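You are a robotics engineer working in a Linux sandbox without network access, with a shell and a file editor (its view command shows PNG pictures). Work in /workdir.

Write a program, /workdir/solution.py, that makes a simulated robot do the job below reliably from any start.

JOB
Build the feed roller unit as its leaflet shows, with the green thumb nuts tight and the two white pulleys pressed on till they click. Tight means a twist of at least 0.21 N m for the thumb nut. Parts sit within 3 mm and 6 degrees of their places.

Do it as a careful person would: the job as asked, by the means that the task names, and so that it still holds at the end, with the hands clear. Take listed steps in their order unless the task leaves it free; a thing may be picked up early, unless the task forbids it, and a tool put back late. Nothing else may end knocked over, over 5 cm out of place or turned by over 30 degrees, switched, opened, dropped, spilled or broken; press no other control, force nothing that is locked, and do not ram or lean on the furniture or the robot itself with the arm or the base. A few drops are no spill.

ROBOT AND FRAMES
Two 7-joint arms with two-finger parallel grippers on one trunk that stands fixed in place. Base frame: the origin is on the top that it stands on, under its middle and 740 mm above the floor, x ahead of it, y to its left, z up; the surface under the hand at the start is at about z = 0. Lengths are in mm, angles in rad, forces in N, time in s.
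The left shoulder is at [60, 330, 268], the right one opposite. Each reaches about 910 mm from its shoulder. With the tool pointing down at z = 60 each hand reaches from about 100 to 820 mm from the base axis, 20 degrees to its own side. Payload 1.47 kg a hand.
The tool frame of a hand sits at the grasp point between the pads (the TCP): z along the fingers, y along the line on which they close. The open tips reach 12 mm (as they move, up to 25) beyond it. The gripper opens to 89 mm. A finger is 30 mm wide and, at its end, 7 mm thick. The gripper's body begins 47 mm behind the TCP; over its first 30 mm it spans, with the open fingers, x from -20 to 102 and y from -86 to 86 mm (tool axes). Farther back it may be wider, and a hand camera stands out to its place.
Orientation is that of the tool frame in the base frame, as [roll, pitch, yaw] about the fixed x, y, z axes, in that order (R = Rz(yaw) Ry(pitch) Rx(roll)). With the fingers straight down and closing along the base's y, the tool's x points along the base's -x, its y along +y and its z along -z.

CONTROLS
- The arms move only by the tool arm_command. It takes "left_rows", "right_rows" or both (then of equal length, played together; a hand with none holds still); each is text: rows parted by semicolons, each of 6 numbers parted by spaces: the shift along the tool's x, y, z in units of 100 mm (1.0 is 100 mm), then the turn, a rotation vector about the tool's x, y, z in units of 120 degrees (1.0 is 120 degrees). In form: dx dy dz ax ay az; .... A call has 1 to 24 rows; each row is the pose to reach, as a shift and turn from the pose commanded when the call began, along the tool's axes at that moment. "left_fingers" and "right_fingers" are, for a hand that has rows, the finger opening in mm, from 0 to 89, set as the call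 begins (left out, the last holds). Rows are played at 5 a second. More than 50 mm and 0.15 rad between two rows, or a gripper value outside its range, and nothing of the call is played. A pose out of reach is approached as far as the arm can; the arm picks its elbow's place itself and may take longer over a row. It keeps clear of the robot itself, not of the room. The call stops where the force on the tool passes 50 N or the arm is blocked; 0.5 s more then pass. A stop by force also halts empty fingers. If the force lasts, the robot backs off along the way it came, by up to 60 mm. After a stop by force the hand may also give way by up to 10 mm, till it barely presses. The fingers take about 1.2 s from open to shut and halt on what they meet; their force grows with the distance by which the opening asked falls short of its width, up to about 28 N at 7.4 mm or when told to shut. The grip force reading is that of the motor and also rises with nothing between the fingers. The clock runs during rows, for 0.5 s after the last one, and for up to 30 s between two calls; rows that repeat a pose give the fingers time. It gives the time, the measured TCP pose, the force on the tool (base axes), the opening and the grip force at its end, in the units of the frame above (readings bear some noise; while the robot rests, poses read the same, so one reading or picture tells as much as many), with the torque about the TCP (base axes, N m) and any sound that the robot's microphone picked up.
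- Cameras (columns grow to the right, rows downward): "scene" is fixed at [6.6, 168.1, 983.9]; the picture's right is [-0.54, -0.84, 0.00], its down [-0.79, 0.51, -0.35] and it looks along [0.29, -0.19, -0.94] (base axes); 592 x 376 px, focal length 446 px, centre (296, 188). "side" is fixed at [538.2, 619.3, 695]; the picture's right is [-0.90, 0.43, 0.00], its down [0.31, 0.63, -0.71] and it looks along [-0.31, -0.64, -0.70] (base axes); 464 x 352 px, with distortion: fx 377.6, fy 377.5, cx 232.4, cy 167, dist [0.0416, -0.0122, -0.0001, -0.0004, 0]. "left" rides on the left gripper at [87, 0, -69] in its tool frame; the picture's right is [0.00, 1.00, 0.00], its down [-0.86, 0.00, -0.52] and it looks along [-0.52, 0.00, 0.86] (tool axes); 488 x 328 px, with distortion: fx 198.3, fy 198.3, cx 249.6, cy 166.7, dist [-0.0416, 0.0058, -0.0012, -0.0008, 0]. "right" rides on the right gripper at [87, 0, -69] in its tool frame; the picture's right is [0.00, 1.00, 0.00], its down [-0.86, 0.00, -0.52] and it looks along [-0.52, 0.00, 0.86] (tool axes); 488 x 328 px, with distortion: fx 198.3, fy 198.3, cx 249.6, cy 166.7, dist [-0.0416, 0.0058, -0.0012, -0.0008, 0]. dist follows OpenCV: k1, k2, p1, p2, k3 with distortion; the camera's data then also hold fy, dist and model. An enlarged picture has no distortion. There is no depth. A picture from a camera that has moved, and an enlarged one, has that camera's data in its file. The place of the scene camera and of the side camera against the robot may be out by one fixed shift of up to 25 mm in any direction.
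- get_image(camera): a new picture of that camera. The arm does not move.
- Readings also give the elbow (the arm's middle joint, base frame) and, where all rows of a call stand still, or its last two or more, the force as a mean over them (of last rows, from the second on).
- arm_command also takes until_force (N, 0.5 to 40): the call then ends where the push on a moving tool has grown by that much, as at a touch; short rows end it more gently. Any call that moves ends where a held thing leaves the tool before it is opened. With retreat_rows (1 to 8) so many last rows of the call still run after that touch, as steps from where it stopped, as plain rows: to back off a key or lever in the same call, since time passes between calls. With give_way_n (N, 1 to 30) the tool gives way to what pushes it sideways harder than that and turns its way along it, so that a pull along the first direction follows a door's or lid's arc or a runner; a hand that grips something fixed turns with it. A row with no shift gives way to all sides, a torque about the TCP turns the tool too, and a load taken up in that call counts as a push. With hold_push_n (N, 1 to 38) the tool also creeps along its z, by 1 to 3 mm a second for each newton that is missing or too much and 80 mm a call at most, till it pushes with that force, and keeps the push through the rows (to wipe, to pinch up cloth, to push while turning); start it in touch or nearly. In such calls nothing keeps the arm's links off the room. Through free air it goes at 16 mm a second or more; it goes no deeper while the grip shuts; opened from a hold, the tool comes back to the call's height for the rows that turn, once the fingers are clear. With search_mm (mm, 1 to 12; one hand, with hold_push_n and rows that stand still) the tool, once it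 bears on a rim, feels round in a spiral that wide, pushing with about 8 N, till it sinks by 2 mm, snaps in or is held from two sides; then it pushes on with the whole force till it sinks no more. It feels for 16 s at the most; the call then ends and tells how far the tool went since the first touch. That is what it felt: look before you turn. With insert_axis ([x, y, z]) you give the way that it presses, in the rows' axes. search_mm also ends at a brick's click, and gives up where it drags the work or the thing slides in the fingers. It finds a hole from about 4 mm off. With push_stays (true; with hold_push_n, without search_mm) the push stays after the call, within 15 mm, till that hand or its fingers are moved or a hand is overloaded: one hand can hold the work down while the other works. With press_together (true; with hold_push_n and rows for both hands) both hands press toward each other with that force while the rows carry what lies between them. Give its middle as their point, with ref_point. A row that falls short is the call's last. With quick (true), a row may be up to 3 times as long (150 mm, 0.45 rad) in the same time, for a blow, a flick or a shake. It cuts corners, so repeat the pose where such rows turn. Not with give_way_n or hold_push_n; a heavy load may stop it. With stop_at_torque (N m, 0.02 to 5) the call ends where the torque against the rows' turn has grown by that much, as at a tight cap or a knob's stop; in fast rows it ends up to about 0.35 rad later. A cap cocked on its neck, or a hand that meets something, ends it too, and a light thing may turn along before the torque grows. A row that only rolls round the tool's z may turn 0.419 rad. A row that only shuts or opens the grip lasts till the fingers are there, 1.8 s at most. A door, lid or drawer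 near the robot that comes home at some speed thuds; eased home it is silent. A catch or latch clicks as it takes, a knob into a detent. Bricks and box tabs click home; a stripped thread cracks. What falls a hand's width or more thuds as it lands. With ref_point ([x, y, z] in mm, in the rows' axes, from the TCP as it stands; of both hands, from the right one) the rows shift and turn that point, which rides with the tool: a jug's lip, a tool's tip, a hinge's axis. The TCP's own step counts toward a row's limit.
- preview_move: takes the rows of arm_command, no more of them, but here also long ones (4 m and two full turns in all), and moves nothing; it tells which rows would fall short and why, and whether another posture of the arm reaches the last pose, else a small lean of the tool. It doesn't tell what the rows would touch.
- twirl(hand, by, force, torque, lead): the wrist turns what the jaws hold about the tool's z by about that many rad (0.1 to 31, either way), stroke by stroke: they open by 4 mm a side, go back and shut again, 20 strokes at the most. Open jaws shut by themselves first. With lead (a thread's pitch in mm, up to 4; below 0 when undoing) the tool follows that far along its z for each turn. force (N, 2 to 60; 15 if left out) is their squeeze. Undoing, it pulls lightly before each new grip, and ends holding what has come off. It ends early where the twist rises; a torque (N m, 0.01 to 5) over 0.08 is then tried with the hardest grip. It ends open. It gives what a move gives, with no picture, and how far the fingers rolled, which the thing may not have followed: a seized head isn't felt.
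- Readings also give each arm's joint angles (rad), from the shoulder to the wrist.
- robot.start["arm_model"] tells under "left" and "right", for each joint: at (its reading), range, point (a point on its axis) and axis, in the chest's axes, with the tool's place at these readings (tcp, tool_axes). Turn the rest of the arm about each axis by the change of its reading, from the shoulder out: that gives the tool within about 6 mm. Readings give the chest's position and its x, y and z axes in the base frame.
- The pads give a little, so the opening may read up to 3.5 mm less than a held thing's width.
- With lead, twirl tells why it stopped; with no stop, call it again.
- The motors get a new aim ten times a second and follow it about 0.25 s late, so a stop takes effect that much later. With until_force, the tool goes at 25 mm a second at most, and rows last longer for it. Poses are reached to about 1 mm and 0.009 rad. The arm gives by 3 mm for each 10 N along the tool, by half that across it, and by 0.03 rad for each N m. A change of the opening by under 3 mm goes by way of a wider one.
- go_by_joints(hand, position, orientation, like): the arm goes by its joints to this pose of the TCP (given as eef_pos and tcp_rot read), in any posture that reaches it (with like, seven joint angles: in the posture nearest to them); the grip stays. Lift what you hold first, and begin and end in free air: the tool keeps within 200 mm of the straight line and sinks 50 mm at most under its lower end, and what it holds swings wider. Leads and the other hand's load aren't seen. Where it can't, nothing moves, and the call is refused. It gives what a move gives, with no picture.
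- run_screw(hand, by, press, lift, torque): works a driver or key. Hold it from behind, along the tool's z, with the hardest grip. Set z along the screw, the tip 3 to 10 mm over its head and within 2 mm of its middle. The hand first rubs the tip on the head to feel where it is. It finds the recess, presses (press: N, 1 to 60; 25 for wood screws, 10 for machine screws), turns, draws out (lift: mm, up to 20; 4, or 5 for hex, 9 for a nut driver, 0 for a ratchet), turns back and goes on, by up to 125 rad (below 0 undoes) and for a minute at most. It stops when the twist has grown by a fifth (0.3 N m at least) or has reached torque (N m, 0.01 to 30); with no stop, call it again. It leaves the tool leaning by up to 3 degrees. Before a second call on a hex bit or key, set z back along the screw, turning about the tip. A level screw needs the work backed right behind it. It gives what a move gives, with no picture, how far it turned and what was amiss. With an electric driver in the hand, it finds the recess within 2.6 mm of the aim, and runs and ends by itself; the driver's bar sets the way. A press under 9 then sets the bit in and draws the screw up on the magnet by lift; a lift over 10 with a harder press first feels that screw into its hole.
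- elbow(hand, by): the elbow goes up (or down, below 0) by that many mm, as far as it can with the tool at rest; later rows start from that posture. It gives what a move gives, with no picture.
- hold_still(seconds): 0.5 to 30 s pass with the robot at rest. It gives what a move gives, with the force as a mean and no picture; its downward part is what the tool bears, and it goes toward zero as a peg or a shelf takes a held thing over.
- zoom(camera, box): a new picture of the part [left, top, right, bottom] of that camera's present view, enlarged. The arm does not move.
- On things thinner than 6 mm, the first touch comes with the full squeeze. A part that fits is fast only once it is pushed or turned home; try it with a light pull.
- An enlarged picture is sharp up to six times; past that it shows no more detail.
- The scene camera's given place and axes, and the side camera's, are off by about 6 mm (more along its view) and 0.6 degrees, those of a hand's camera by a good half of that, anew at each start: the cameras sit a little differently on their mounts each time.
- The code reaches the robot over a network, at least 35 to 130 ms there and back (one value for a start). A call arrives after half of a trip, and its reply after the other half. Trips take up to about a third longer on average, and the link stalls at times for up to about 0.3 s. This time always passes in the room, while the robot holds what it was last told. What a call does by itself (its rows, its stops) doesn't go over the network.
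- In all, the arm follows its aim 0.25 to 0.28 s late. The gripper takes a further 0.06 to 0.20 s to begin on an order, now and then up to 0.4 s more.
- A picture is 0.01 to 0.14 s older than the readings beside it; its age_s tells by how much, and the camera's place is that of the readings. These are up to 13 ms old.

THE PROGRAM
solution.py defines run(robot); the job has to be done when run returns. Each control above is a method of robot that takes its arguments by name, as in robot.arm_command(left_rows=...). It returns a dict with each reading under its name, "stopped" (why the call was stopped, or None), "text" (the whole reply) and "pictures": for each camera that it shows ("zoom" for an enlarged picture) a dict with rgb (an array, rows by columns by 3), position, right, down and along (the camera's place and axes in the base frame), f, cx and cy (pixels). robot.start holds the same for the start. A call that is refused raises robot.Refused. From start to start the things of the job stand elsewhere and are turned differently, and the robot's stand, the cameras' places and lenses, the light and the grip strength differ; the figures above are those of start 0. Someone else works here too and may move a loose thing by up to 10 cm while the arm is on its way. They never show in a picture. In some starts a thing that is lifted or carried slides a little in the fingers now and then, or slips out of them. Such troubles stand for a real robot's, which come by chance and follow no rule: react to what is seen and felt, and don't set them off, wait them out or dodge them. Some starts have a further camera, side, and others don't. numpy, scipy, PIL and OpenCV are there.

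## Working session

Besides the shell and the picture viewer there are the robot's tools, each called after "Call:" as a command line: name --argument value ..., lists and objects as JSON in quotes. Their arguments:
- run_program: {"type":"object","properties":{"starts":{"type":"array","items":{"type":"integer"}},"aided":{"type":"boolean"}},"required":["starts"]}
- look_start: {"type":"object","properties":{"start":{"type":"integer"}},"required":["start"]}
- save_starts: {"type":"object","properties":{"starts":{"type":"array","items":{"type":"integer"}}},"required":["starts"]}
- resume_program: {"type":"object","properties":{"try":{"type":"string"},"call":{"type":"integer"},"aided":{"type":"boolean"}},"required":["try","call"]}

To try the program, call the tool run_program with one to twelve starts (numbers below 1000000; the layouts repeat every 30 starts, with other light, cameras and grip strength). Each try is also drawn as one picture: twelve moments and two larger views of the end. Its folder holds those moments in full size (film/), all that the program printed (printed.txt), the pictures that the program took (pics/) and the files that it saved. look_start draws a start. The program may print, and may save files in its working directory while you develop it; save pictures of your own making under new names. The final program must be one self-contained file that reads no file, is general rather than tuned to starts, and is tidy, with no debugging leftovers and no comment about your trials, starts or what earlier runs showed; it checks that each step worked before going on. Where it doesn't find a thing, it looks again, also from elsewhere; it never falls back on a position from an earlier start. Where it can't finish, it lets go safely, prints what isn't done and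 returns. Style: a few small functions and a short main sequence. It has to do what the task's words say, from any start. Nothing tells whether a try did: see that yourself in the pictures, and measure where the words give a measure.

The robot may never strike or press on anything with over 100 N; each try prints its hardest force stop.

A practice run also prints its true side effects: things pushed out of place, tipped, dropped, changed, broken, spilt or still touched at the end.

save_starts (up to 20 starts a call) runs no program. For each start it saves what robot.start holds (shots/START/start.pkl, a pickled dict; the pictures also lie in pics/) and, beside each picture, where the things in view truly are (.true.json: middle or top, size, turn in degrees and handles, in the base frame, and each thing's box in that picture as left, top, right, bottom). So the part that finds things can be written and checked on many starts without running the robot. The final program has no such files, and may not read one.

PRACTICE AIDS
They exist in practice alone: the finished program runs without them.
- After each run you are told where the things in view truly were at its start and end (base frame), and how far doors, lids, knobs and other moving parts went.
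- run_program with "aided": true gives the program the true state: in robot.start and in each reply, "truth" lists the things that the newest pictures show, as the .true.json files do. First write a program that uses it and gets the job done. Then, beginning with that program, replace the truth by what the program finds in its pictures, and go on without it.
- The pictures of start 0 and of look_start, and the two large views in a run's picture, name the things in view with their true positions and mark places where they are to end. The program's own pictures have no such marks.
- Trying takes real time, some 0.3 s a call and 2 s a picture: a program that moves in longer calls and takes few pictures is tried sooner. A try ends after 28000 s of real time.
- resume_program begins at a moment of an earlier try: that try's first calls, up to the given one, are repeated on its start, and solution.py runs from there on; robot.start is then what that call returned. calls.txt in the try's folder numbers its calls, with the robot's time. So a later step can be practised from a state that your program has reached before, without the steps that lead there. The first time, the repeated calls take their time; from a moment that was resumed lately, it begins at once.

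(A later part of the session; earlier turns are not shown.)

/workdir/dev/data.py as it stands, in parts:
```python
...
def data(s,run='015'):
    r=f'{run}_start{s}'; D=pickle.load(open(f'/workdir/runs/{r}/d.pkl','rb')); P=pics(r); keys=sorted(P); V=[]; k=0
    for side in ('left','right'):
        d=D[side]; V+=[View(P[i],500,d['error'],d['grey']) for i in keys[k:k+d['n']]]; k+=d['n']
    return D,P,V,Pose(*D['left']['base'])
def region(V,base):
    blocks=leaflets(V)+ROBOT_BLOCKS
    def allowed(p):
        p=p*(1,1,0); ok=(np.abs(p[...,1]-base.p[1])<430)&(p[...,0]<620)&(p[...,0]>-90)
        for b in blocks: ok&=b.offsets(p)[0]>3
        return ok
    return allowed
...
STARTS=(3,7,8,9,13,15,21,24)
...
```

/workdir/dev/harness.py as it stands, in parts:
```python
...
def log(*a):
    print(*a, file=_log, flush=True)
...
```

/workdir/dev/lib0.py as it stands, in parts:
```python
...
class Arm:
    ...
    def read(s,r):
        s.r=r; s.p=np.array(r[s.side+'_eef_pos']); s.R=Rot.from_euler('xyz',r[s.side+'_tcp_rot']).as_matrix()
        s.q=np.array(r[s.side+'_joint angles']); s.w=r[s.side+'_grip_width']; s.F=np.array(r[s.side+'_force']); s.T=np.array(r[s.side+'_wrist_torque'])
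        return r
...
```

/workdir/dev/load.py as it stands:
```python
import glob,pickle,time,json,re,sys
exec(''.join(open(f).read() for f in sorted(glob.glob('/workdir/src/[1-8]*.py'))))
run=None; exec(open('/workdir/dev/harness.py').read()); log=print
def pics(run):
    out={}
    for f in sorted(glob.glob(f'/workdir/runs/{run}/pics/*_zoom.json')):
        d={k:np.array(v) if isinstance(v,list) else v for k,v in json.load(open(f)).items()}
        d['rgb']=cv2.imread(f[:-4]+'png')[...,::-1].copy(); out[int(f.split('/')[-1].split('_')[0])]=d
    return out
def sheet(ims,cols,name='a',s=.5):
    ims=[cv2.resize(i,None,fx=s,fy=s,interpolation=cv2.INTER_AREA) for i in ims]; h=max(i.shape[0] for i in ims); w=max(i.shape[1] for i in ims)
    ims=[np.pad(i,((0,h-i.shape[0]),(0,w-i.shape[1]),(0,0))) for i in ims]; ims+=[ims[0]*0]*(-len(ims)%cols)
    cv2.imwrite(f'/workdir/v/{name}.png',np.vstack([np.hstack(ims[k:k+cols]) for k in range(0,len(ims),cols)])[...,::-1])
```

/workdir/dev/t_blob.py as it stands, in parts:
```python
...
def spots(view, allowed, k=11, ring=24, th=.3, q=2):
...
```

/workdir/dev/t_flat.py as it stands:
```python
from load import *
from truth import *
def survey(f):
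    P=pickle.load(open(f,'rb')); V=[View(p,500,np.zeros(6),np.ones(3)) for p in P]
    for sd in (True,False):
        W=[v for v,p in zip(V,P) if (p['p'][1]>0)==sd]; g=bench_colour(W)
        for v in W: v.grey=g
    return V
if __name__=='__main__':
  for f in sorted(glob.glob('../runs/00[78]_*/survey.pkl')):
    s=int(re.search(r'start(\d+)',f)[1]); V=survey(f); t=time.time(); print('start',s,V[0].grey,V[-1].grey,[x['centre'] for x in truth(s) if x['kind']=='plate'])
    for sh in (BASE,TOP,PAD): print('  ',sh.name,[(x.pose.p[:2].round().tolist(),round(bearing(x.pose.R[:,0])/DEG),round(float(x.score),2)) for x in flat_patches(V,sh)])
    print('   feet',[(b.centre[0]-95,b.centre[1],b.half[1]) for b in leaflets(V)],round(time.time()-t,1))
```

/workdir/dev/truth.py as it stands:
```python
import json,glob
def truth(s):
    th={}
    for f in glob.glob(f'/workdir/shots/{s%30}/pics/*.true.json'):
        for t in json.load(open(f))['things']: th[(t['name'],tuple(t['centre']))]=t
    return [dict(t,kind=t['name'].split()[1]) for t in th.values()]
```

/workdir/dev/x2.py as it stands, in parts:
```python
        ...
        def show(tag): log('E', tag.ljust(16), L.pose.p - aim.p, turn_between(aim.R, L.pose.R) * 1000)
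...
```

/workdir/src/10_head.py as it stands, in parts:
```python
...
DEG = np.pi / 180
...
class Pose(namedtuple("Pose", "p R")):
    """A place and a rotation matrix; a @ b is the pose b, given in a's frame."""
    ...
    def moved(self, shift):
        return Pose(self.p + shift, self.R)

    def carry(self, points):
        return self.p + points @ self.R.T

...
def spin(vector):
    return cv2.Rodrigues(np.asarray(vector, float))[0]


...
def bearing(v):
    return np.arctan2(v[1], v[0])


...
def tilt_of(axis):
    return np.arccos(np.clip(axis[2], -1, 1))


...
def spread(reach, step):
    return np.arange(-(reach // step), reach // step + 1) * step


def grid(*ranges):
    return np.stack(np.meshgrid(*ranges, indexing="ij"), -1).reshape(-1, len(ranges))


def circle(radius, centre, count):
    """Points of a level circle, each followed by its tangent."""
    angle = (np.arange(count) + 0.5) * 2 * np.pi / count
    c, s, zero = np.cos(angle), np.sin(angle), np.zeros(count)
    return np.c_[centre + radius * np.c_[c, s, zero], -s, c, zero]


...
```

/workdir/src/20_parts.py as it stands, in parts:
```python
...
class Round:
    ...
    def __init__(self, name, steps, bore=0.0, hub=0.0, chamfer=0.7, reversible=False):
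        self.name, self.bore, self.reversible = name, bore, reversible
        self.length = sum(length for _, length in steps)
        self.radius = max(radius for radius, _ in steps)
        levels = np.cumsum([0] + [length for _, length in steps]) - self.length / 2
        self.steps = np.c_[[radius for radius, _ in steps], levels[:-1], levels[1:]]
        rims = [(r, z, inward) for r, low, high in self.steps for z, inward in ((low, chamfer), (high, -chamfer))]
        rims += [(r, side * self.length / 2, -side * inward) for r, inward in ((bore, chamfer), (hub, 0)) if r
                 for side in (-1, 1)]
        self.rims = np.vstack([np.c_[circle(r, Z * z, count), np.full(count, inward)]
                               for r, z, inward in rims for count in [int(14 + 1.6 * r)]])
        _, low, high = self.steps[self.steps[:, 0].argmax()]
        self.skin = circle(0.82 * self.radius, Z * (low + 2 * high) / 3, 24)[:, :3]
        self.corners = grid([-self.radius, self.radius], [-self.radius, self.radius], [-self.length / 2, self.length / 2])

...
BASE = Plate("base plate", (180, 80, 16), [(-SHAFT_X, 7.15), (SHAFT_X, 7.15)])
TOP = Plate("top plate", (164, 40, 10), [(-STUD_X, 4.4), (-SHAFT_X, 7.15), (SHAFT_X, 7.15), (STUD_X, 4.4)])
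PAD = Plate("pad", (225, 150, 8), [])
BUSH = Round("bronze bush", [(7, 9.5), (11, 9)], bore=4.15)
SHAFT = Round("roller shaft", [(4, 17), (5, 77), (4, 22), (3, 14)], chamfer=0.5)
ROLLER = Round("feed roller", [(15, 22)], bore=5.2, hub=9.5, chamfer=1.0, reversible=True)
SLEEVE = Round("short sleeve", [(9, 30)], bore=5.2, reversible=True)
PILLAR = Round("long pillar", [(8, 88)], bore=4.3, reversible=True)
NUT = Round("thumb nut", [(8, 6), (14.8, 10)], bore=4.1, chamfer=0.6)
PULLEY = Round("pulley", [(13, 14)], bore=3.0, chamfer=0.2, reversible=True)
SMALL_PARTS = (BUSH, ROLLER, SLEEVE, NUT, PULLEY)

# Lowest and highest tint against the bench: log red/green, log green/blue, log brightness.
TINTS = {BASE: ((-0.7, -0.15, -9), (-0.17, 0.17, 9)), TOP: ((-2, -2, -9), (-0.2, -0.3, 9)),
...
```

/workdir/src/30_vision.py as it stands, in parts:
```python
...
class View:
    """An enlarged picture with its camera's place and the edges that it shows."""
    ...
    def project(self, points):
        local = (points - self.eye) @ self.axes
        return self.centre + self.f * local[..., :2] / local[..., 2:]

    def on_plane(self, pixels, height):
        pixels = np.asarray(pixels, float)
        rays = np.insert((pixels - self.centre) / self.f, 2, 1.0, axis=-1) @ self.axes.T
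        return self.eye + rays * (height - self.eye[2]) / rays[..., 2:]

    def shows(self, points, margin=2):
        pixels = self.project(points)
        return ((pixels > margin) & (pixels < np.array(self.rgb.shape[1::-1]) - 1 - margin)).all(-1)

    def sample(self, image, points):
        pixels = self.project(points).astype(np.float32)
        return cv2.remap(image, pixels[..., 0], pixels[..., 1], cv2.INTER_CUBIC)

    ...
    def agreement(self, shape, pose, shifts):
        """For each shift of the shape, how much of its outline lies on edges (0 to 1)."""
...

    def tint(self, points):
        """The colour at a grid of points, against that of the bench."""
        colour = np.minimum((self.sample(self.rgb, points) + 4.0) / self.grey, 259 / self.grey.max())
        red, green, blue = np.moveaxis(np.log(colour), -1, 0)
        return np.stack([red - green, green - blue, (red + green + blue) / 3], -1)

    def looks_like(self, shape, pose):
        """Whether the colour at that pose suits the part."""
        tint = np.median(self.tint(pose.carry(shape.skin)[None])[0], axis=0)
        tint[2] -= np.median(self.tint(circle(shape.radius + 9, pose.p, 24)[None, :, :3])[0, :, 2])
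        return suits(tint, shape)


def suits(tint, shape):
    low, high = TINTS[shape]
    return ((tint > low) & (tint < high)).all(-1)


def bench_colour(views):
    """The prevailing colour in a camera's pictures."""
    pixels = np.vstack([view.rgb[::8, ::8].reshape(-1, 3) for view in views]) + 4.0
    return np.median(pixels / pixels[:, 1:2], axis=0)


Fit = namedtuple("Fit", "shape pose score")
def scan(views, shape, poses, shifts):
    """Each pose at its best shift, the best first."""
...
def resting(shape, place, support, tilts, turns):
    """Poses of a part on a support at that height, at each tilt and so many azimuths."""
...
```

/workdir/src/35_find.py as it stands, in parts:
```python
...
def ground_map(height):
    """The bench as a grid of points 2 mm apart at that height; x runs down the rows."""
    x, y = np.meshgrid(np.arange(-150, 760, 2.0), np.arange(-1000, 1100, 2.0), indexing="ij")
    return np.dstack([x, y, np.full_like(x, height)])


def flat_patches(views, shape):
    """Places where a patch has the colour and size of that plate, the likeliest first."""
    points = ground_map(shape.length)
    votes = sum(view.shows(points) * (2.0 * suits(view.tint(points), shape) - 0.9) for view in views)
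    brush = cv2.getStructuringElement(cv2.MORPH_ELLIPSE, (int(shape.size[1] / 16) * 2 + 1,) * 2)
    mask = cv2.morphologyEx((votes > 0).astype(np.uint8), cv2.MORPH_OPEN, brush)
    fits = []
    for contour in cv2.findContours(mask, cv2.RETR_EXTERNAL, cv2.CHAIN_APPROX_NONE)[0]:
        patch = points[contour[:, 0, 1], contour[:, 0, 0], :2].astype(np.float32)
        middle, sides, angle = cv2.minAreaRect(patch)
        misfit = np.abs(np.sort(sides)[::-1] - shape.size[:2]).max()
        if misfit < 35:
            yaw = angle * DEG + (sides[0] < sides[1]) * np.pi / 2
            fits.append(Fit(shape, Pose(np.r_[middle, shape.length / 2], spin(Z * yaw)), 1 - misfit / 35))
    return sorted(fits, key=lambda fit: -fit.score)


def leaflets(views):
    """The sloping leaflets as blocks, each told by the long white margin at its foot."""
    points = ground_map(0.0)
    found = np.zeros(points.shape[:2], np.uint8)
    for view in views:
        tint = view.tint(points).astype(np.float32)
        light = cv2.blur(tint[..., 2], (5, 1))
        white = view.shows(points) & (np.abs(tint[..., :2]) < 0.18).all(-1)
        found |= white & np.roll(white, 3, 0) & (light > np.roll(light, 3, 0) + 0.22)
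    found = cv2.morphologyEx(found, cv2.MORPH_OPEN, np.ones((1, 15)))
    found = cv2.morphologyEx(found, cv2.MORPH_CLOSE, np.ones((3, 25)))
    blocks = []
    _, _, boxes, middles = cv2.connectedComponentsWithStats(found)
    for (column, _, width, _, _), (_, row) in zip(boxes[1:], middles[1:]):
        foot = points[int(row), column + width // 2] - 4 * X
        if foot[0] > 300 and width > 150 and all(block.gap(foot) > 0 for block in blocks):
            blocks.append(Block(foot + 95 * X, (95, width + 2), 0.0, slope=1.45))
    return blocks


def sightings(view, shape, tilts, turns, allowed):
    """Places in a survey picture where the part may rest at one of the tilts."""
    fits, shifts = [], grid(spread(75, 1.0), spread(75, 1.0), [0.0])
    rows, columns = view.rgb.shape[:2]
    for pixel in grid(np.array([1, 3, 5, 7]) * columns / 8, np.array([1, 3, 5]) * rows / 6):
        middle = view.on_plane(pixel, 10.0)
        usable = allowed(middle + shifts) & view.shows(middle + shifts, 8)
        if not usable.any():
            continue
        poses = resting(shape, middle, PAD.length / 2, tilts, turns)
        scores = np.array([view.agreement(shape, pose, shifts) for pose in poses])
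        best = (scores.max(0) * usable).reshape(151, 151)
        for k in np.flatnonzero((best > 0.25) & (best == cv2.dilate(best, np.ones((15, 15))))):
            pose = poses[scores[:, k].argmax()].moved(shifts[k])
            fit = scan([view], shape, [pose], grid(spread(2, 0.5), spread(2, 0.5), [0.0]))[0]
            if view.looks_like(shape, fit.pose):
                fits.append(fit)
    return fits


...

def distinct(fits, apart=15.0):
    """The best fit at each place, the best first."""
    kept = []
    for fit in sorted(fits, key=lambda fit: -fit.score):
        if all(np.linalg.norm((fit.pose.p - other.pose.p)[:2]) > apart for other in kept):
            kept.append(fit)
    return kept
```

View /workdir/v/a.png

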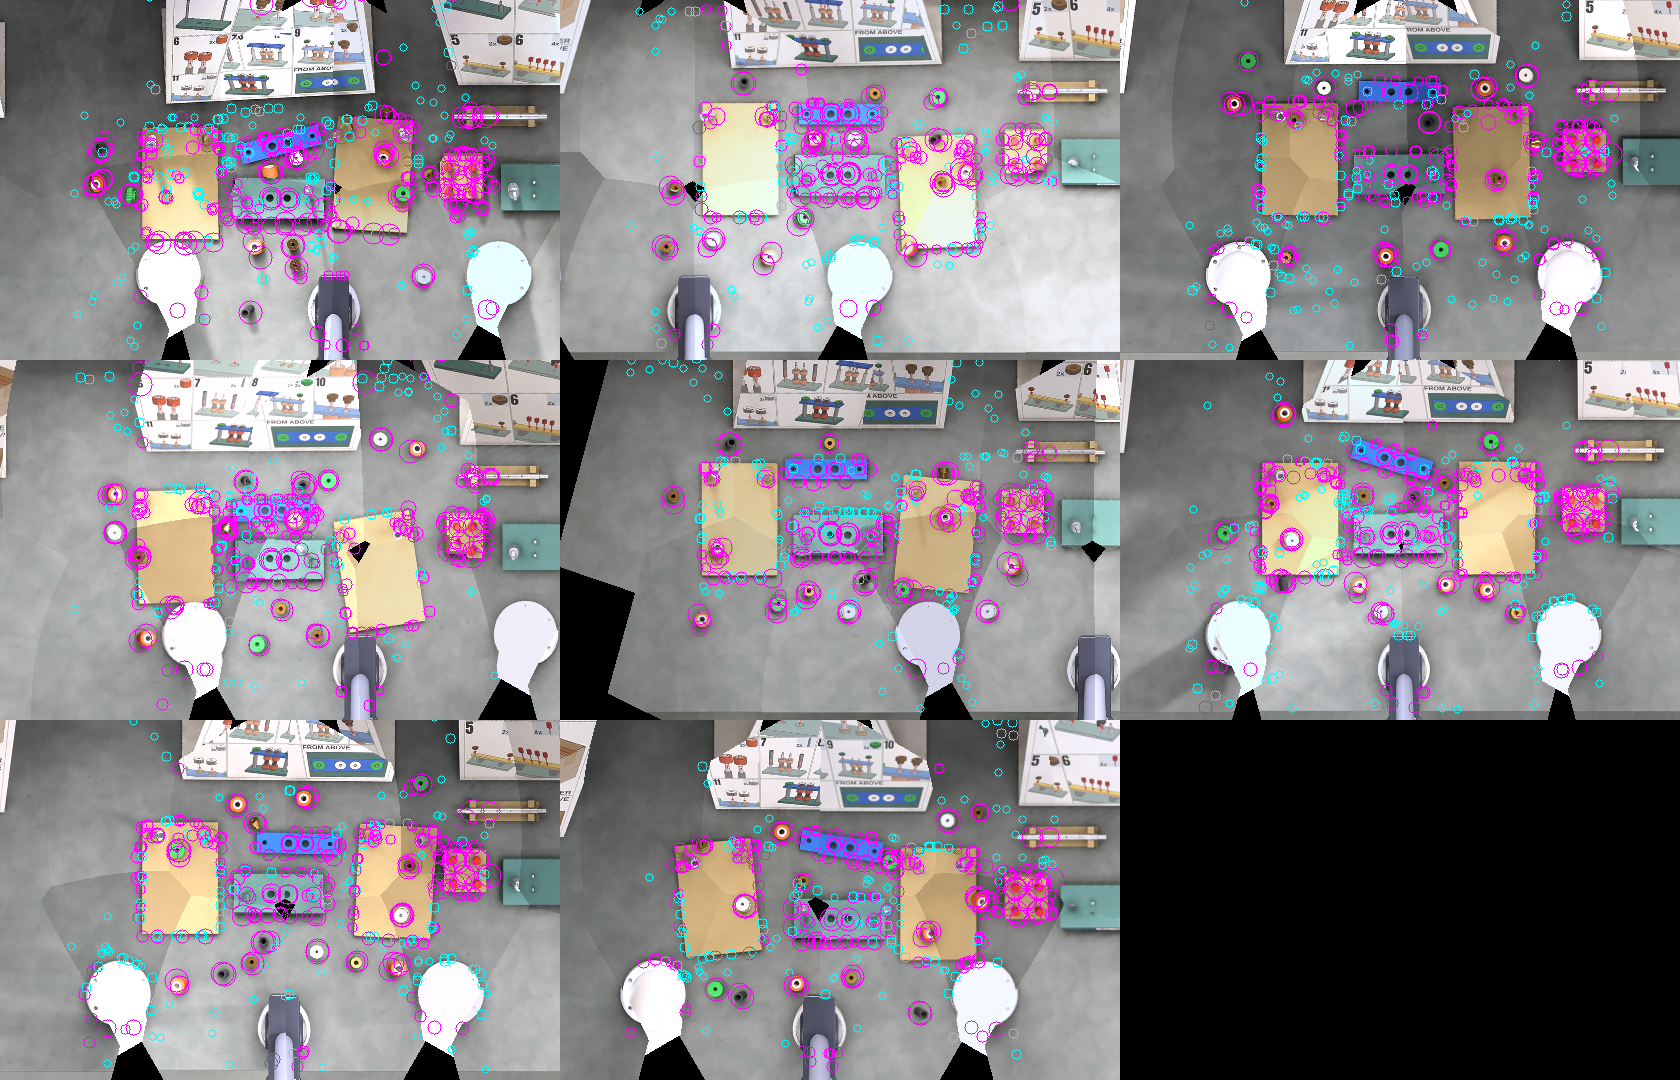

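```bash
cd /workdir; python3 - <<'EOF'
s=open('src/35_find.py').read()
a=s.index('def sightings'); b=s.index('def distinct')
s=s[:a]+'''def spots(view):
    """Places where something small stands out from nearly all that is around it."""
    image = np.sqrt(cv2.medianBlur(view.rgb, 11).astype(np.float32))
    around = [cv2.warpAffine(image, np.c_[np.eye(2), shift], image.shape[1::-1], borderMode=cv2.BORDER_REPLICATE)
              for shift in circle(24 * view.f / view.eye[2], 0, 16)[:, :2]]
    contrast = cv2.GaussianBlur(np.sort(np.linalg.norm(around - image, axis=-1), axis=0)[2], (0, 0), 6)
    rows, columns = np.nonzero((contrast > 1.0) & (contrast == cv2.dilate(contrast, np.ones((15, 15)))))
    return view.on_plane(np.c_[columns, rows], 12.0)


def sightings(view, places):
    """What small part may be at each of these places in a survey picture."""
    fits, shifts = [], grid(spread(13, 0.8), spread(13, 0.8), [0.0])
    for place, shape in product(places, SMALL_PARTS):
        if suits(view.tint(place + shifts[None])[0], shape).mean() > 0.1:
            poses = resting(shape, place, PAD.length / 2, (0, 90) if shape.reversible else (0, 90, 180), 16)
            fits += [fit for fit in scan([view], shape, poses, shifts)[:3] if view.looks_like(shape, fit.pose)]
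    return [fit for fit in fits if fit.score > 0.3]


'''+s[b:]
open('src/35_find.py','w').write(s)
EOF
cd dev; cat > t_sight.py <<'EOF'
from data import *
N={BUSH:4,ROLLER:4,SLEEVE:2,NUT:2,PULLEY:2}
for s in map(int,sys.argv[1:]):
    D,P,V,base=data(s); al=region(V,base); T=truth(s); t0=time.time(); F=[]
    for v in V:
        p=spots(v); F+=sightings(v,p[al(p)])
    F=distinct(F); print('start',s,'%.0fs'%(time.time()-t0))
    for sh in SMALL_PARTS:
        o=[]
        for f in [f for f in F if f.shape is sh][:N[sh]+3]:
            t=min(T,key=lambda t:np.linalg.norm(t['centre'][:2]-f.pose.p[:2])); d=np.linalg.norm(t['centre'][:2]-f.pose.p[:2])
            o.append('%.2f t%d %s'%(f.score,round(tilt_of(f.pose.axis)/DEG),'%s:%.0f/%d'%(t['kind'],d,t.get('tilt',0)) if d<12 else '(%d,%d)'%tuple(f.pose.p[:2]-base.p[:2]*(0,1))))
        print('  ',sh.name.split()[-1],' | '.join(o))
EOF
export OMP_NUM_THREADS=1 OPENBLAS_NUM_THREADS=1; python3 t_sight.py 3 7 13 15 & python3 t_sight.py 8 9 21 24 > /tmp/o2; wait; cat /tmp/o2
```

```text
start 3 29s
   bush 0.63 t0 bush:1/0 | 0.57 t90 (372,-429) | 0.54 t90 (159,-43) | 0.54 t0 bush:4/0 | 0.54 t90 (121,167) | 0.54 t90 (371,-401) | 0.53 t90 (121,186)
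   roller 0.79 t0 roller:1/0 | 0.75 t0 roller:2/0 | 0.38 t90 (272,-397) | 0.37 t90 (231,-397) | 0.35 t90 roller:8/90
   sleeve 
   nut 0.75 t0 (219,-245) | 0.49 t90 nut:1/90
   pulley 0.69 t0 (290,-34) | 0.64 t0 (55,-286) | 0.54 t90 (158,-118) | 0.42 t90 pillar:7/0 | 0.38 t90 (603,-91)
start 7 20s
   bush 0.71 t0 bush:1/0 | 0.67 t0 bush:3/0 | 0.66 t0 bush:3/0 | 0.61 t0 bush:3/0 | 0.56 t0 roller:3/0 | 0.55 t90 (429,-423) | 0.52 t0 roller:6/0
   roller 0.79 t0 roller:1/0 | 0.74 t0 roller:1/0 | 0.30 t90 (340,-394)
   sleeve 
   nut 0.76 t0 (414,-200) | 0.74 t0 nut:0/0 | 0.32 t90 (397,-196)
   pulley 0.75 t0 (331,-29) | 0.70 t0 (130,251) | 0.53 t90 (-71,250) | 0.47 t90 (184,171) | 0.46 t90 (184,259)
start 13 21s
   bush 0.64 t0 bush:4/0 | 0.61 t0 bush:2/0 | 0.55 t0 bush:1/0 | 0.52 t90 (429,-383) | 0.51 t90 (429,-420) | 0.47 t90 (315,-401) | 0.44 t90 (362,69)
   roller 0.81 t0 roller:1/0 | 0.73 t0 roller:1/0 | 0.68 t0 roller:2/0 | 0.68 t0 roller:0/0 | 0.50 t90 (333,-400) | 0.46 t90 (290,-400) | 0.36 t90 bush:4/90
   sleeve 
   nut 0.77 t0 (154,-130) | 0.72 t0 nut:2/0
   pulley 0.75 t0 (107,-20) | 0.75 t0 (109,-298) | 0.44 t90 (384,279) | 0.31 t90 (348,344)
start 15 22s
   bush 0.71 t0 bush:1/0 | 0.65 t0 bush:3/0 | 0.63 t0 bush:1/0 | 0.59 t0 bush:2/0 | 0.53 t90 (431,-418) | 0.49 t90 (432,-395) | 0.48 t90 (307,-317)
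   roller 0.81 t0 roller:3/0 | 0.76 t0 roller:1/0 | 0.75 t0 roller:1/0 | 0.67 t0 roller:3/0
   sleeve 
   nut 0.75 t0 (442,-182) | 0.74 t0 nut:1/0
   pulley 0.70 t0 (249,215) | 0.66 t0 (105,35) | 0.46 t90 (179,160) | 0.42 t90 pillar:6/0 | 0.38 t90 (284,79)
start 8 24s
   bush 0.68 t0 bush:2/0 | 0.60 t0 bush:2/0 | 0.56 t0 bush:2/0 | 0.53 t90 (393,253) | 0.50 t90 (305,-321) | 0.50 t90 (410,193) | 0.49 t90 (388,-237)
   roller 0.83 t0 roller:2/0 | 0.80 t0 roller:0/0 | 0.78 t0 roller:2/0 | 0.76 t0 roller:0/0 | 0.34 t90 (299,-363) | 0.30 t90 (410,307)
   sleeve 
   nut 0.76 t0 (110,-82) | 0.75 t0 nut:2/0
   pulley 0.80 t0 (432,149) | 0.79 t0 (457,-252) | 0.58 t90 (429,-413) | 0.48 t90 (429,-395) | 0.39 t90 (380,273)
start 9 21s
   bush 0.72 t0 bush:1/0 | 0.69 t0 bush:3/0 | 0.68 t0 bush:2/0 | 0.56 t90 (371,-419) | 0.54 t90 (371,-402) | 0.49 t180 sleeve:2/0 | 0.46 t0 (264,115)
   roller 0.81 t0 roller:2/0 | 0.78 t0 roller:2/0 | 0.78 t0 roller:5/0 | 0.75 t0 roller:3/0
   sleeve 
   nut 0.77 t0 (367,-97) | 0.75 t0 nut:2/0
   pulley 0.73 t0 (261,332) | 0.72 t0 (448,-200) | 0.49 t90 (372,-376) | 0.30 t90 (553,288)
start 21 20s
   bush 0.69 t0 bush:1/0 | 0.69 t0 bush:2/0 | 0.58 t0 bush:3/0 | 0.53 t90 (327,-320) | 0.51 t90 (431,-398) | 0.51 t90 (431,-432) | 0.46 t90 (-1,284)
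   roller 0.83 t0 roller:1/0 | 0.81 t0 roller:4/0 | 0.80 t0 roller:2/0 | 0.74 t0 roller:4/0 | 0.34 t90 (299,-362)
   sleeve 
   nut 0.82 t0 nut:1/0 | 0.74 t0 (480,-284)
   pulley 0.78 t0 (149,-78) | 0.72 t0 (220,-246) | 0.34 t90 (330,19)
start 24 21s
   bush 0.71 t0 bush:2/0 | 0.68 t0 bush:3/0 | 0.67 t0 bush:3/0 | 0.58 t90 (370,-413) | 0.53 t0 bush:1/0 | 0.51 t90 (370,-398) | 0.47 t90 (173,36)
   roller 0.76 t0 roller:2/0 | 0.75 t0 roller:3/0 | 0.74 t0 roller:1/0 | 0.57 t0 roller:5/28 | 0.36 t90 (288,-381)
   sleeve 
   nut 0.77 t0 nut:2/0 | 0.74 t0 (326,-102)
   pulley 0.80 t0 (238,190) | 0.78 t0 (407,-217) | 0.51 t90 (331,323)
```

```bash
cd /workdir; python3 - <<'EOF'
s=open('src/35_find.py').read()
a=s.index('def spots'); b=s.index('def distinct')
s=s[:a]+'''def salience(view):
    """How much each pixel stands out from nearly all that lies a small part's size away."""
    image = np.sqrt(cv2.medianBlur(view.rgb, 11).astype(np.float32))
    around = [cv2.warpAffine(image, np.c_[np.eye(2), shift], image.shape[1::-1], borderMode=cv2.BORDER_REPLICATE)
              for shift in circle(24 * view.f / view.eye[2], 0, 16)[:, :2]]
    return cv2.GaussianBlur(np.sort(np.linalg.norm(around - image, axis=-1), axis=0)[2], (0, 0), 6)


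def sightings(view, allowed):
    """The small parts that a survey picture seems to show."""
    striking, fits = salience(view), []
    rows, columns = np.nonzero((striking > 1.0) & (striking == cv2.dilate(striking, np.ones((15, 15)))))
    places = view.on_plane(np.c_[columns, rows], 12.0)
    for place, shape in product(places[allowed(places)], SMALL_PARTS):
        for tilts, reach in (((0,) if shape.reversible else (0, 180), 13), ((90,), 5)):
            shifts = grid(spread(reach, 0.8), spread(reach, 0.8), [0.0])
            if suits(view.tint(place + shifts[None])[0], shape).mean() > 0.1:
                _, pose, score = scan([view], shape, resting(shape, place, PAD.length / 2, tilts, 24), shifts)[0]
                score *= min(1, view.sample(striking, place[None, None]).item() / 2.5) * view.likeness(shape, pose)
                fits.append(Fit(shape, pose, score))
    return [fit for fit in fits if fit.score > 0.2]


'''+s[b:]
open('src/35_find.py','w').write(s)
s=open('src/30_vision.py').read()
a=s.index('    def looks_like'); b=s.index('def bench_colour')
s=s[:a]+'''    def likeness(self, shape, pose):
        """How well the colours at that pose suit the part (0 to 1)."""
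        tint = self.tint(pose.carry(shape.skin)[None])[0]
        around = np.median(self.tint(circle(shape.radius + 9, pose.p, 24)[None, :, :3])[0, :, 2])
        low, high = SHADES.get(shape, (-9, 9))
        return min(1.0, 2 * np.mean(suits(tint, shape) & (low < tint[:, 2] - around) & (tint[:, 2] - around < high)))


def suits(tint, shape):
    low, high = TINTS[shape]
    return ((tint[..., :2] > low) & (tint[..., :2] < high)).all(-1)


'''+s[b:]
open('src/30_vision.py','w').write(s)
s=open('src/20_parts.py').read()
a=s.index('# Lowest and highest')
s=s[:a]+'''# Lowest and highest tint against the bench (log red/green, log green/blue), and log brightness against the surround.
TINTS = {BASE: ((-0.7, -0.15), (-0.17, 0.17)), TOP: ((-2, -2), (-0.2, -0.3)), PAD: ((-0.05, 0.1), (0.45, 0.8)),
         BUSH: ((-0.05, 0.1), (0.6, 1.6)), ROLLER: ((0.25, 0.1), (2, 2)), SLEEVE: ((-0.2, -0.3), (0.25, 0.25)),
         NUT: ((-3, 0.1), (-0.25, 2)), PULLEY: ((-0.15, -0.15), (0.2, 0.2)),
         PILLAR: ((-0.2, -0.3), (0.3, 0.45)), SHAFT: ((-0.2, -0.3), (0.35, 0.6))}
SHADES = {SLEEVE: (-9, -0.25), PULLEY: (0, 9)}
'''
s=s.replace('''        self.skin = circle(0.82 * self.radius, Z * (low + 2 * high) / 3, 24)[:, :3]
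''','''        self.skin = np.vstack([circle(0.85 * self.radius, Z * z, 16)[:, :3] for z in np.linspace(low + 1, high - 1, 4)])
''')
open('src/20_parts.py','w').write(s)
EOF
cd dev; sed -i 's/p=spots(v); F+=sightings(v,p\[al(p)\])/F+=sightings(v,al)/' t_sight.py
export OMP_NUM_THREADS=1 OPENBLAS_NUM_THREADS=1; python3 t_sight.py 3 7 13 15 & python3 t_sight.py 8 9 21 24 > /tmp/o2; wait; cat /tmp/o2
```

```text
start 3 34s
   bush 0.54 t0 bush:4/0 | 0.52 t0 bush:1/0 | 0.47 t90 (151,-124) | 0.42 t0 bush:3/0 | 0.31 t180 (227,-386) | 0.31 t90 bush:1/90 | 0.30 t0 (276,-390)
   roller 0.79 t0 roller:1/0 | 0.75 t0 roller:2/0 | 0.66 t0 roller:3/0 | 0.41 t90 roller:1/90
   sleeve 0.58 t0 sleeve:3/0 | 0.55 t0 sleeve:3/0 | 0.48 t90 (161,-79) | 0.33 t90 (611,-99) | 0.32 t90 (163,68)
   nut 0.75 t0 (219,-245) | 0.49 t90 nut:1/90 | 0.21 t0 (207,307)
   pulley 0.69 t0 (290,-34) | 0.64 t0 (55,-286) | 0.58 t90 (373,-414) | 0.46 t90 (373,-376) | 0.43 t90 pillar:3/0
start 7 23s
   bush 0.71 t0 bush:1/0 | 0.67 t0 bush:3/0 | 0.66 t0 bush:3/0 | 0.61 t0 bush:3/0 | 0.37 t0 (325,-395) | 0.36 t180 (337,-345) | 0.34 t90 pillar:12/0
   roller 0.79 t0 roller:1/0 | 0.74 t0 roller:1/0 | 0.50 t0 roller:4/0 | 0.41 t0 roller:2/0 | 0.26 t90 (410,-61)
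   sleeve 0.69 t0 sleeve:1/0 | 0.66 t0 sleeve:4/0 | 0.23 t0 (118,262) | 0.23 t90 (312,-43) | 0.23 t90 (-48,255)
   nut 0.76 t0 (414,-200) | 0.74 t0 nut:0/0
   pulley 0.75 t0 (331,-29) | 0.69 t0 (131,250) | 0.45 t90 (422,-422) | 0.23 t90 (114,-234) | 0.21 t90 (115,-265)
start 13 23s
   bush 0.64 t0 bush:4/0 | 0.58 t0 bush:2/0 | 0.55 t0 bush:1/0 | 0.36 t0 (289,-391) | 0.34 t0 (324,-357) | 0.33 t0 (289,-345) | 0.33 t180 (340,-387)
   roller 0.81 t0 roller:1/0 | 0.73 t0 roller:1/0 | 0.65 t0 roller:2/0 | 0.62 t0 roller:0/0
   sleeve 0.70 t0 sleeve:2/0 | 0.66 t0 sleeve:2/0 | 0.30 t0 (336,-239) | 0.29 t90 (210,77) | 0.28 t90 (319,-381)
   nut 0.75 t0 (154,-129) | 0.68 t0 nut:2/0
   pulley 0.75 t0 (107,-20) | 0.75 t0 (109,-298) | 0.32 t90 (428,-421) | 0.29 t90 (428,-388)
start 15 22s
   bush 0.71 t0 bush:1/0 | 0.64 t0 bush:3/0 | 0.56 t0 bush:2/0 | 0.56 t0 bush:2/0 | 0.45 t180 (331,-345) | 0.43 t180 (331,-391) | 0.40 t180 (285,-391)
   roller 0.81 t0 roller:3/0 | 0.76 t0 roller:3/0 | 0.75 t0 roller:1/0 | 0.67 t0 roller:3/0
   sleeve 0.55 t0 sleeve:1/0 | 0.43 t90 sleeve:2/90 | 0.35 t90 (339,-416)
   nut 0.75 t0 (442,-182) | 0.74 t0 nut:1/0 | 0.29 t90 (255,358)
   pulley 0.70 t0 (249,215) | 0.66 t0 (105,35) | 0.55 t90 (429,-419) | 0.44 t90 (429,-384) | 0.35 t90 (178,143)
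start 8 28s
   bush 0.59 t0 bush:2/0 | 0.54 t0 bush:2/0 | 0.50 t0 bush:3/0 | 0.49 t180 (332,-394) | 0.47 t180 (332,-347) | 0.44 t180 (284,-348) | 0.43 t180 (284,-393)
   roller 0.83 t0 roller:2/0 | 0.80 t0 roller:0/0 | 0.78 t0 roller:2/0 | 0.76 t0 roller:0/0
   sleeve 0.67 t0 sleeve:2/0 | 0.22 t90 sleeve:1/90
   nut 0.75 t0 (110,-82) | 0.74 t0 nut:2/0
   pulley 0.80 t0 (432,149) | 0.79 t0 (457,-252) | 0.57 t90 (429,-418) | 0.44 t90 (429,-386) | 0.36 t90 pillar:11/0
start 9 22s
   bush 0.72 t0 bush:1/0 | 0.69 t0 bush:3/0 | 0.68 t0 bush:2/0 | 0.46 t0 (264,115) | 0.41 t90 (214,-389) | 0.40 t0 (275,-391) | 0.37 t0 (275,-343)
   roller 0.81 t0 roller:2/0 | 0.78 t0 roller:5/0 | 0.76 t0 roller:2/0 | 0.75 t0 roller:3/0
   sleeve 0.72 t0 sleeve:4/0 | 0.68 t0 sleeve:1/0 | 0.26 t0 (-11,183) | 0.23 t90 (-50,-128)
   nut 0.77 t0 (369,-100) | 0.75 t0 nut:2/0
   pulley 0.73 t0 (261,332) | 0.72 t0 (448,-200) | 0.49 t90 (373,-394) | 0.46 t90 (373,-422) | 0.36 t90 (115,214)
start 21 19s
   bush 0.69 t0 bush:1/0 | 0.69 t0 bush:2/0 | 0.58 t0 bush:3/0 | 0.45 t180 (330,-394) | 0.44 t180 (330,-348) | 0.44 t0 (285,-348) | 0.41 t0 (285,-393)
   roller 0.83 t0 roller:1/0 | 0.81 t0 roller:4/0 | 0.80 t0 roller:2/0 | 0.74 t0 roller:4/0
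   sleeve 0.65 t0 sleeve:5/0 | 0.62 t0 sleeve:4/0 | 0.28 t90 (283,-315) | 0.24 t90 (-6,341)
   nut 0.82 t0 nut:1/0 | 0.74 t0 (480,-284)
   pulley 0.78 t0 (149,-78) | 0.72 t0 (220,-246) | 0.52 t90 (429,-422) | 0.38 t90 (429,-386) | 0.21 t90 pillar:4/0
start 24 22s
   bush 0.71 t0 bush:2/0 | 0.66 t0 bush:3/0 | 0.53 t0 bush:1/0 | 0.51 t0 bush:3/0 | 0.46 t180 (275,-350) | 0.44 t180 (276,-395) | 0.40 t180 (228,-352)
   roller 0.76 t0 roller:2/0 | 0.75 t0 roller:3/0 | 0.74 t0 roller:1/0 | 0.57 t0 roller:5/28
   sleeve 0.64 t0 sleeve:2/0 | 0.64 t0 sleeve:2/0
   nut 0.77 t0 nut:2/0 | 0.74 t0 (326,-102)
   pulley 0.80 t0 (238,190) | 0.78 t0 (407,-217) | 0.60 t90 (372,-419) | 0.45 t90 (372,-390) | 0.26 t90 pillar:9/0
```

```bash
cd /workdir; python3 - <<'EOF'
s=open('src/35_find.py').read()
a=s.index('def flat_patches'); b=s.index('def leaflets')
s=s[:a]+'''def overhead(views, height):
    """The survey pictures pieced together, as if seen from far above."""
    points = ground_map(height)
    offside = [np.where(view.shows(points), np.linalg.norm(view.project(points) - view.centre, axis=-1), 1e9)
               for view in views]
    rgb = np.zeros(points.shape, np.float32)
    for view, chosen in zip(views, np.equal(offside, np.min(offside, axis=0))):
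        rgb[chosen] = view.colour(points)[chosen]
    picture = dict(rgb=rgb, f=5e4, cx=0.5, cy=0.5, position=points[0, 0] + 1e5 * Z, right=Y, down=X, along=-Z)
    return View(picture, 1e5, np.zeros(6), np.ones(3))


def plates(views, shape):
    """Where plates of that outline and colour lie, the likeliest first."""
    view, points = overhead(views, shape.length), ground_map(shape.length)
    coloured, fits = suits(view.tint(points), shape).astype(np.float32), []
    for yaw in np.arange(0, np.pi, 4 / shape.size[0]):
        pose = Pose(np.zeros(3) + Z * shape.length / 2, spin(Z * yaw))
        inside = (np.abs(grid(spread(140, 2), spread(140, 2), [0]) @ pose.R) < shape.size / 2).all(1).reshape(141, 141)
        share = cv2.filter2D(coloured, -1, inside / inside.sum(), borderType=cv2.BORDER_CONSTANT)
        scores = view.agreement(shape, pose, points.reshape(-1, 3) * (1, 1, 0)).reshape(share.shape) * (2 * share).clip(0, 1)
        peaks = (scores > 0.25) & (scores == cv2.dilate(scores, np.ones((41, 41))))
        fits += [Fit(shape, pose.moved(point * (1, 1, 0)), score) for point, score in zip(points[peaks], scores[peaks])]
    return distinct(fits, 140)


'''+s[b:]
open('src/35_find.py','w').write(s)
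s=open('src/30_vision.py').read()
a=s.index('    def tint'); b=s.index('    def likeness')
s=s[:a]+'''    def colour(self, points):
        """The colour at a grid of points, balanced so that the bench is grey and glare white."""
        return np.clip(self.sample(self.rgb, points) / self.grey, 0, 255 / self.grey.max())

    def tint(self, points):
        red, green, blue = np.moveaxis(np.log(self.colour(points) + 4), -1, 0)
        return np.stack([red - green, green - blue, (red + green + blue) / 3], -1)

'''+s[b:]
open('src/30_vision.py','w').write(s)
EOF
cd dev; cat > t_pl.py <<'EOF'
from data import *
from t_flat import survey
def show(s,V):
    t0=time.time(); T=truth(s); pl=[np.array(t['centre']) for t in T if t['kind']=='plate'][0]; print(s,end=' ')
    for sh in (BASE,TOP,PAD):
        print(sh.name[:3],['%.2f(%d,%d,%d)'%(f.score,*(f.pose.p-pl*(sh is TOP))[:2],bearing(f.pose.R[:,0])/DEG) for f in plates(V,sh)[:3]],end=' ')
    print('%.0fs'%(time.time()-t0),flush=True)
if sys.argv[1]=='a':
    for s in STARTS:
        D,P,V,base=data(s); show(s,V)
else:
    for f in sorted(glob.glob('../runs/00[78]_*/survey.pkl')): show(int(re.search(r'start(\d+)',f)[1]),survey(f))
EOF
export OMP_NUM_THREADS=1 OPENBLAS_NUM_THREADS=1; python3 t_pl.py a & python3 t_pl.py b > /tmp/o2; wait; echo; cat /tmp/o2
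```

```text
3 bas ['0.71(212,108,90)', '0.31(232,-494,90)'] top ['0.69(0,-2,104)'] pad ['0.89(242,306,0)', '0.70(260,-78,176)', '0.46(148,834,90)'] 155s
7 bas ['0.82(260,-290,90)', '0.34(282,-826,90)'] top ['0.81(-2,0,89)'] pad ['0.78(290,-94,0)', '0.69(226,-486,2)', '0.56(68,592,0)'] 154s
8 bas ['0.74(262,10,90)', '0.34(292,-594,90)'] top ['0.72(0,0,89)'] pad ['0.85(290,208,0)', '0.73(284,-174,2)', '0.41(16,696,179)'] 144s
Still running in the background as job /tmp/bash_jobs.1000/bd8ee6d5a23f (pid 3113).
```

```bash
cd /workdir; kill -- -$(cat /tmp/bash_jobs.1000/bd8ee6d5a23f/pid); python3 - <<'EOF'
s=open('src/35_find.py').read()
a=s.index('def plates'); b=s.index('def leaflets')
s=s[:a]+'''def plates(views, shape):
    """Where plates of that outline and colour lie, the likeliest first."""
    view, points, (length, width, _) = overhead(views, shape.length), ground_map(shape.length), shape.size
    share = cv2.GaussianBlur(suits(view.tint(points), shape).astype(np.float32), (0, 0), width / 6)
    shifts, fits = grid(spread(length / 2.5, 2), spread(length / 2.5, 2), [0]), []
    face = grid(spread(length / 2, 9), spread(width / 2, 9), [0])
    for place in points[(share > 0.3) & (share == cv2.dilate(share, np.ones((31, 31))))]:
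        poses = [Pose(place * (1, 1, 0.5), spin(Z * yaw)) for yaw in np.arange(0, np.pi, 5 / length)]
        for _, pose, score in scan([view], shape, poses, shifts)[:3]:
            fits.append(Fit(shape, pose, score * min(1, 2 * suits(view.tint(pose.carry(face)[None]), shape).mean())))
    return [fit for fit in distinct(fits, 140) if fit.score > 0.3]


'''+s[b:]
open('src/35_find.py','w').write(s)
EOF
cd dev; export OMP_NUM_THREADS=1 OPENBLAS_NUM_THREADS=1; timeout 500 python3 t_pl.py a & timeout 500 python3 t_pl.py b > /tmp/o2; wait; echo; cat /tmp/o2
```

```text
3 bas ['0.69(212,108,90)', '0.30(232,-494,89)'] top ['0.69(0,-2,104)'] pad ['0.89(242,306,0)', '0.70(260,-78,176)', '0.37(90,792,179)'] 39s
7 bas ['0.78(260,-290,90)', '0.33(282,-826,90)'] top ['0.78(-2,0,90)'] pad ['0.78(290,-94,0)', '0.71(226,-486,2)', '0.56(68,592,0)'] 30s
8 bas ['0.73(262,10,90)', '0.32(292,-594,90)'] top ['0.72(0,0,89)'] pad ['0.85(290,208,0)', '0.75(284,-174,1)', '0.43(16,696,179)'] 39s
9 bas ['0.74(210,160,90)'] top ['0.56(1,-1,92)'] pad ['0.71(236,368,1)', '0.53(188,-42,8)', '0.34(16,844,178)'] 36s
13 bas ['0.81(260,510,90)', '0.35(280,-94,90)'] top ['0.77(-2,-1,89)'] pad ['0.85(290,706,0)', '0.71(260,314,174)'] 25s
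15 bas ['0.70(262,10,90)', '0.32(292,-594,90)'] top ['0.64(1,-1,73)'] pad ['0.84(292,206,0)', '0.76(294,-188,0)', '0.39(28,732,89)'] 30s
21 bas ['0.65(262,12,89)', '0.30(292,-594,90)'] top ['0.82(0,1,89)'] pad ['0.87(292,208,0)', '0.57(290,-224,175)', '0.40(66,742,0)'] 31s
24 bas ['0.71(212,-40,89)'] top ['0.75(0,0,80)'] pad ['0.76(242,-238,0)', '0.71(254,202,5)', '0.41(84,644,179)'] 30s

3 bas ['0.61(212,106,90)'] top ['0.72(-2,-4,104)'] pad ['0.71(262,-80,176)', '0.69(240,304,179)', '0.40(38,836,0)'] 37s
13 bas ['0.63(258,508,90)', '0.31(282,-96,90)'] top ['0.82(-4,-3,90)'] pad ['0.92(288,704,0)', '0.62(258,316,174)'] 23s
21 bas ['0.52(264,12,89)', '0.31(282,-590,90)'] top ['0.59(-6,1,89)'] pad ['0.73(292,208,0)', '0.69(280,-222,176)', '0.37(66,740,0)'] 31s
23 bas ['0.72(258,416,90)', '0.32(284,-124,90)'] top ['0.70(-3,5,96)'] pad ['0.78(294,218,0)', '0.67(288,610,179)'] 25s
24 bas ['0.60(208,-44,90)', '0.30(238,-638,90)'] top ['0.61(-6,-4,82)'] pad ['0.69(238,-240,1)', '0.68(246,208,5)', '0.41(36,684,0)'] 29s
27 bas ['0.69(264,-186,90)', '0.31(296,-724,90)'] top ['0.77(1,5,99)'] pad ['0.66(288,6,0)', '0.57(88,690,0)', '0.55(326,-406,2)'] 30s
7 bas ['0.80(260,-290,90)'] top [] pad ['0.81(290,-94,0)', '0.50(78,590,0)', '0.35(226,-486,2)'] 32s
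8 bas ['0.44(262,8,87)', '0.32(296,-518,90)'] top ['0.49(0,-2,87)'] pad ['0.71(278,-170,1)', '0.68(292,204,0)', '0.38(20,696,0)'] 38s
9 bas ['0.74(214,156,90)'] top ['0.68(3,-3,90)'] pad ['0.62(188,-42,8)', '0.49(240,368,3)', '0.36(8,868,170)'] 33s
```

```bash
cd /workdir; python3 - <<'EOF'
s=open('src/35_find.py').read()
s=s.replace('''    for place in points[(share > 0.3) & (share == cv2.dilate(share, np.ones((31, 31))))]:
''','''    for place in view.on_plane(peaks(share, 0.3, 41), shape.length):
''')
s=s.replace('''    rows, columns = np.nonzero((striking > 1.0) & (striking == cv2.dilate(striking, np.ones((15, 15)))))
    places = view.on_plane(np.c_[columns, rows], 12.0)
''','''    places = view.on_plane(peaks(striking, 1.0, 15), 12.0)
''')
s=s.replace('''def overhead(''','''def peaks(image, floor, size):
    """The pixels (column, row) that pass the floor and top their surroundings."""
    tops = (image > floor) & (image == cv2.dilate(image, np.ones((size, size))))
    return cv2.connectedComponentsWithStats(cv2.dilate(tops.astype(np.uint8), np.ones((5, 5))))[3][1:]


def overhead(''')
s=s.replace('''    offside = [np.where(view.shows(points), np.linalg.norm(view.project(points) - view.centre, axis=-1), 1e9)
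               for view in views]
    rgb = np.zeros(points.shape, np.float32)
    for view, chosen in zip(views, np.equal(offside, np.min(offside, axis=0))):
        rgb[chosen] = view.colour(points)[chosen]
''','''    rgb, least = np.zeros(points.shape, np.float32), np.ones(points.shape[:2])
    for view in views:
        offside = (np.abs(view.project(points) / view.centre - 1) ** 8).sum(-1)
        rgb[offside < least] = view.colour(points)[offside < least]
        least = np.minimum(least, offside)
''')
open('src/35_find.py','w').write(s)
s=open('src/20_parts.py').read()
s=s.replace("TOP: ((-2, -2), (-0.2, -0.3))","TOP: ((-2, -2), (-0.2, -0.18))")
open('src/20_parts.py','w').write(s)
EOF
cd dev; export OMP_NUM_THREADS=1 OPENBLAS_NUM_THREADS=1; timeout 500 python3 t_pl.py a & timeout 500 python3 t_pl.py b > /tmp/o2; wait; echo; cat /tmp/o2; python3 - <<'EOF'
from data import *
from t_flat import survey
ims=[]
for s in (7,27):
    V=survey(f'../runs/008_start{s}/survey.pkl'); ims.append(overhead(V,8).rgb.astype(np.uint8)[::-1,::-1])
sheet(ims,1,s=1)
EOF
```

```text
3 bas ['0.46(212,108,90)'] top [] pad ['0.47(242,306,0)', '0.39(84,791,179)'] 28s
7 bas ['0.33(282,-826,90)'] top ['0.42(-2,0,89)'] pad ['0.36(102,649,165)', '0.34(334,-497,15)', '0.31(544,488,175)'] 26s
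8 bas ['0.68(261,10,90)'] top [] pad ['0.53(283,-175,1)', '0.48(290,208,0)', '0.39(83,742,0)'] 21s
9 bas ['0.66(210,160,90)'] top ['0.41(1,-1,92)'] pad ['0.30(36,836,0)'] 25s
13 bas ['0.53(259,510,90)', '0.32(280,-26,90)'] top ['0.60(-2,-1,90)'] pad ['0.63(290,708,0)', '0.39(262,314,174)'] 15s
15 bas ['0.60(263,10,90)'] top [] pad ['0.58(291,206,0)', '0.52(294,-188,179)', '0.39(28,731,89)'] 19s
21 bas ['0.62(262,12,89)'] top ['0.49(0,1,87)'] pad ['0.55(291,208,0)', '0.40(88,742,0)', '0.36(374,-242,15)'] 17s
24 bas ['0.32(222,-644,90)'] top ['0.47(0,0,80)'] pad ['0.52(254,204,6)', '0.42(38,692,0)', '0.40(242,-238,0)'] 21s

3 bas ['0.56(212,106,90)'] top ['0.72(-2,-4,104)'] pad ['0.65(240,302,0)', '0.60(262,-80,176)', '0.40(38,837,0)'] 31s
13 bas ['0.54(258,508,90)', '0.31(282,-96,90)'] top ['0.81(-4,-3,90)'] pad ['0.89(288,704,0)', '0.56(258,316,174)'] 15s
21 bas ['0.52(264,12,89)', '0.33(282,-590,90)'] top ['0.59(-6,0,89)'] pad ['0.61(280,-222,176)', '0.57(292,208,0)', '0.38(66,740,0)'] 23s
23 bas ['0.54(258,416,90)', '0.32(284,-124,90)'] top ['0.73(-3,5,96)'] pad ['0.62(288,608,0)', '0.59(294,218,0)'] 19s
24 bas ['0.55(208,-44,90)', '0.30(238,-638,90)'] top ['0.61(-6,-4,82)'] pad ['0.60(238,-240,1)', '0.56(246,208,5)', '0.41(36,684,0)'] 27s
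27 bas ['0.66(263,-186,90)', '0.30(296,-724,90)'] top ['0.69(1,5,99)'] pad ['0.65(288,6,0)', '0.56(74,690,0)', '0.47(326,-406,2)'] 24s
7 bas ['0.69(260,-290,90)'] top ['0.79(-3,0,89)'] pad ['0.68(290,-93,0)', '0.38(78,590,0)', '0.38(96,410,89)'] 24s
8 bas ['0.44(261,8,87)'] top ['0.49(0,-2,87)'] pad ['0.54(280,-170,1)', '0.51(292,204,0)', '0.38(19,696,0)'] 32s
9 bas ['0.48(214,158,89)'] top ['0.73(3,-3,90)', '0.31(151,-81,90)'] pad ['0.53(184,-42,8)', '0.44(322,372,2)', '0.34(36,840,0)'] 31s
```

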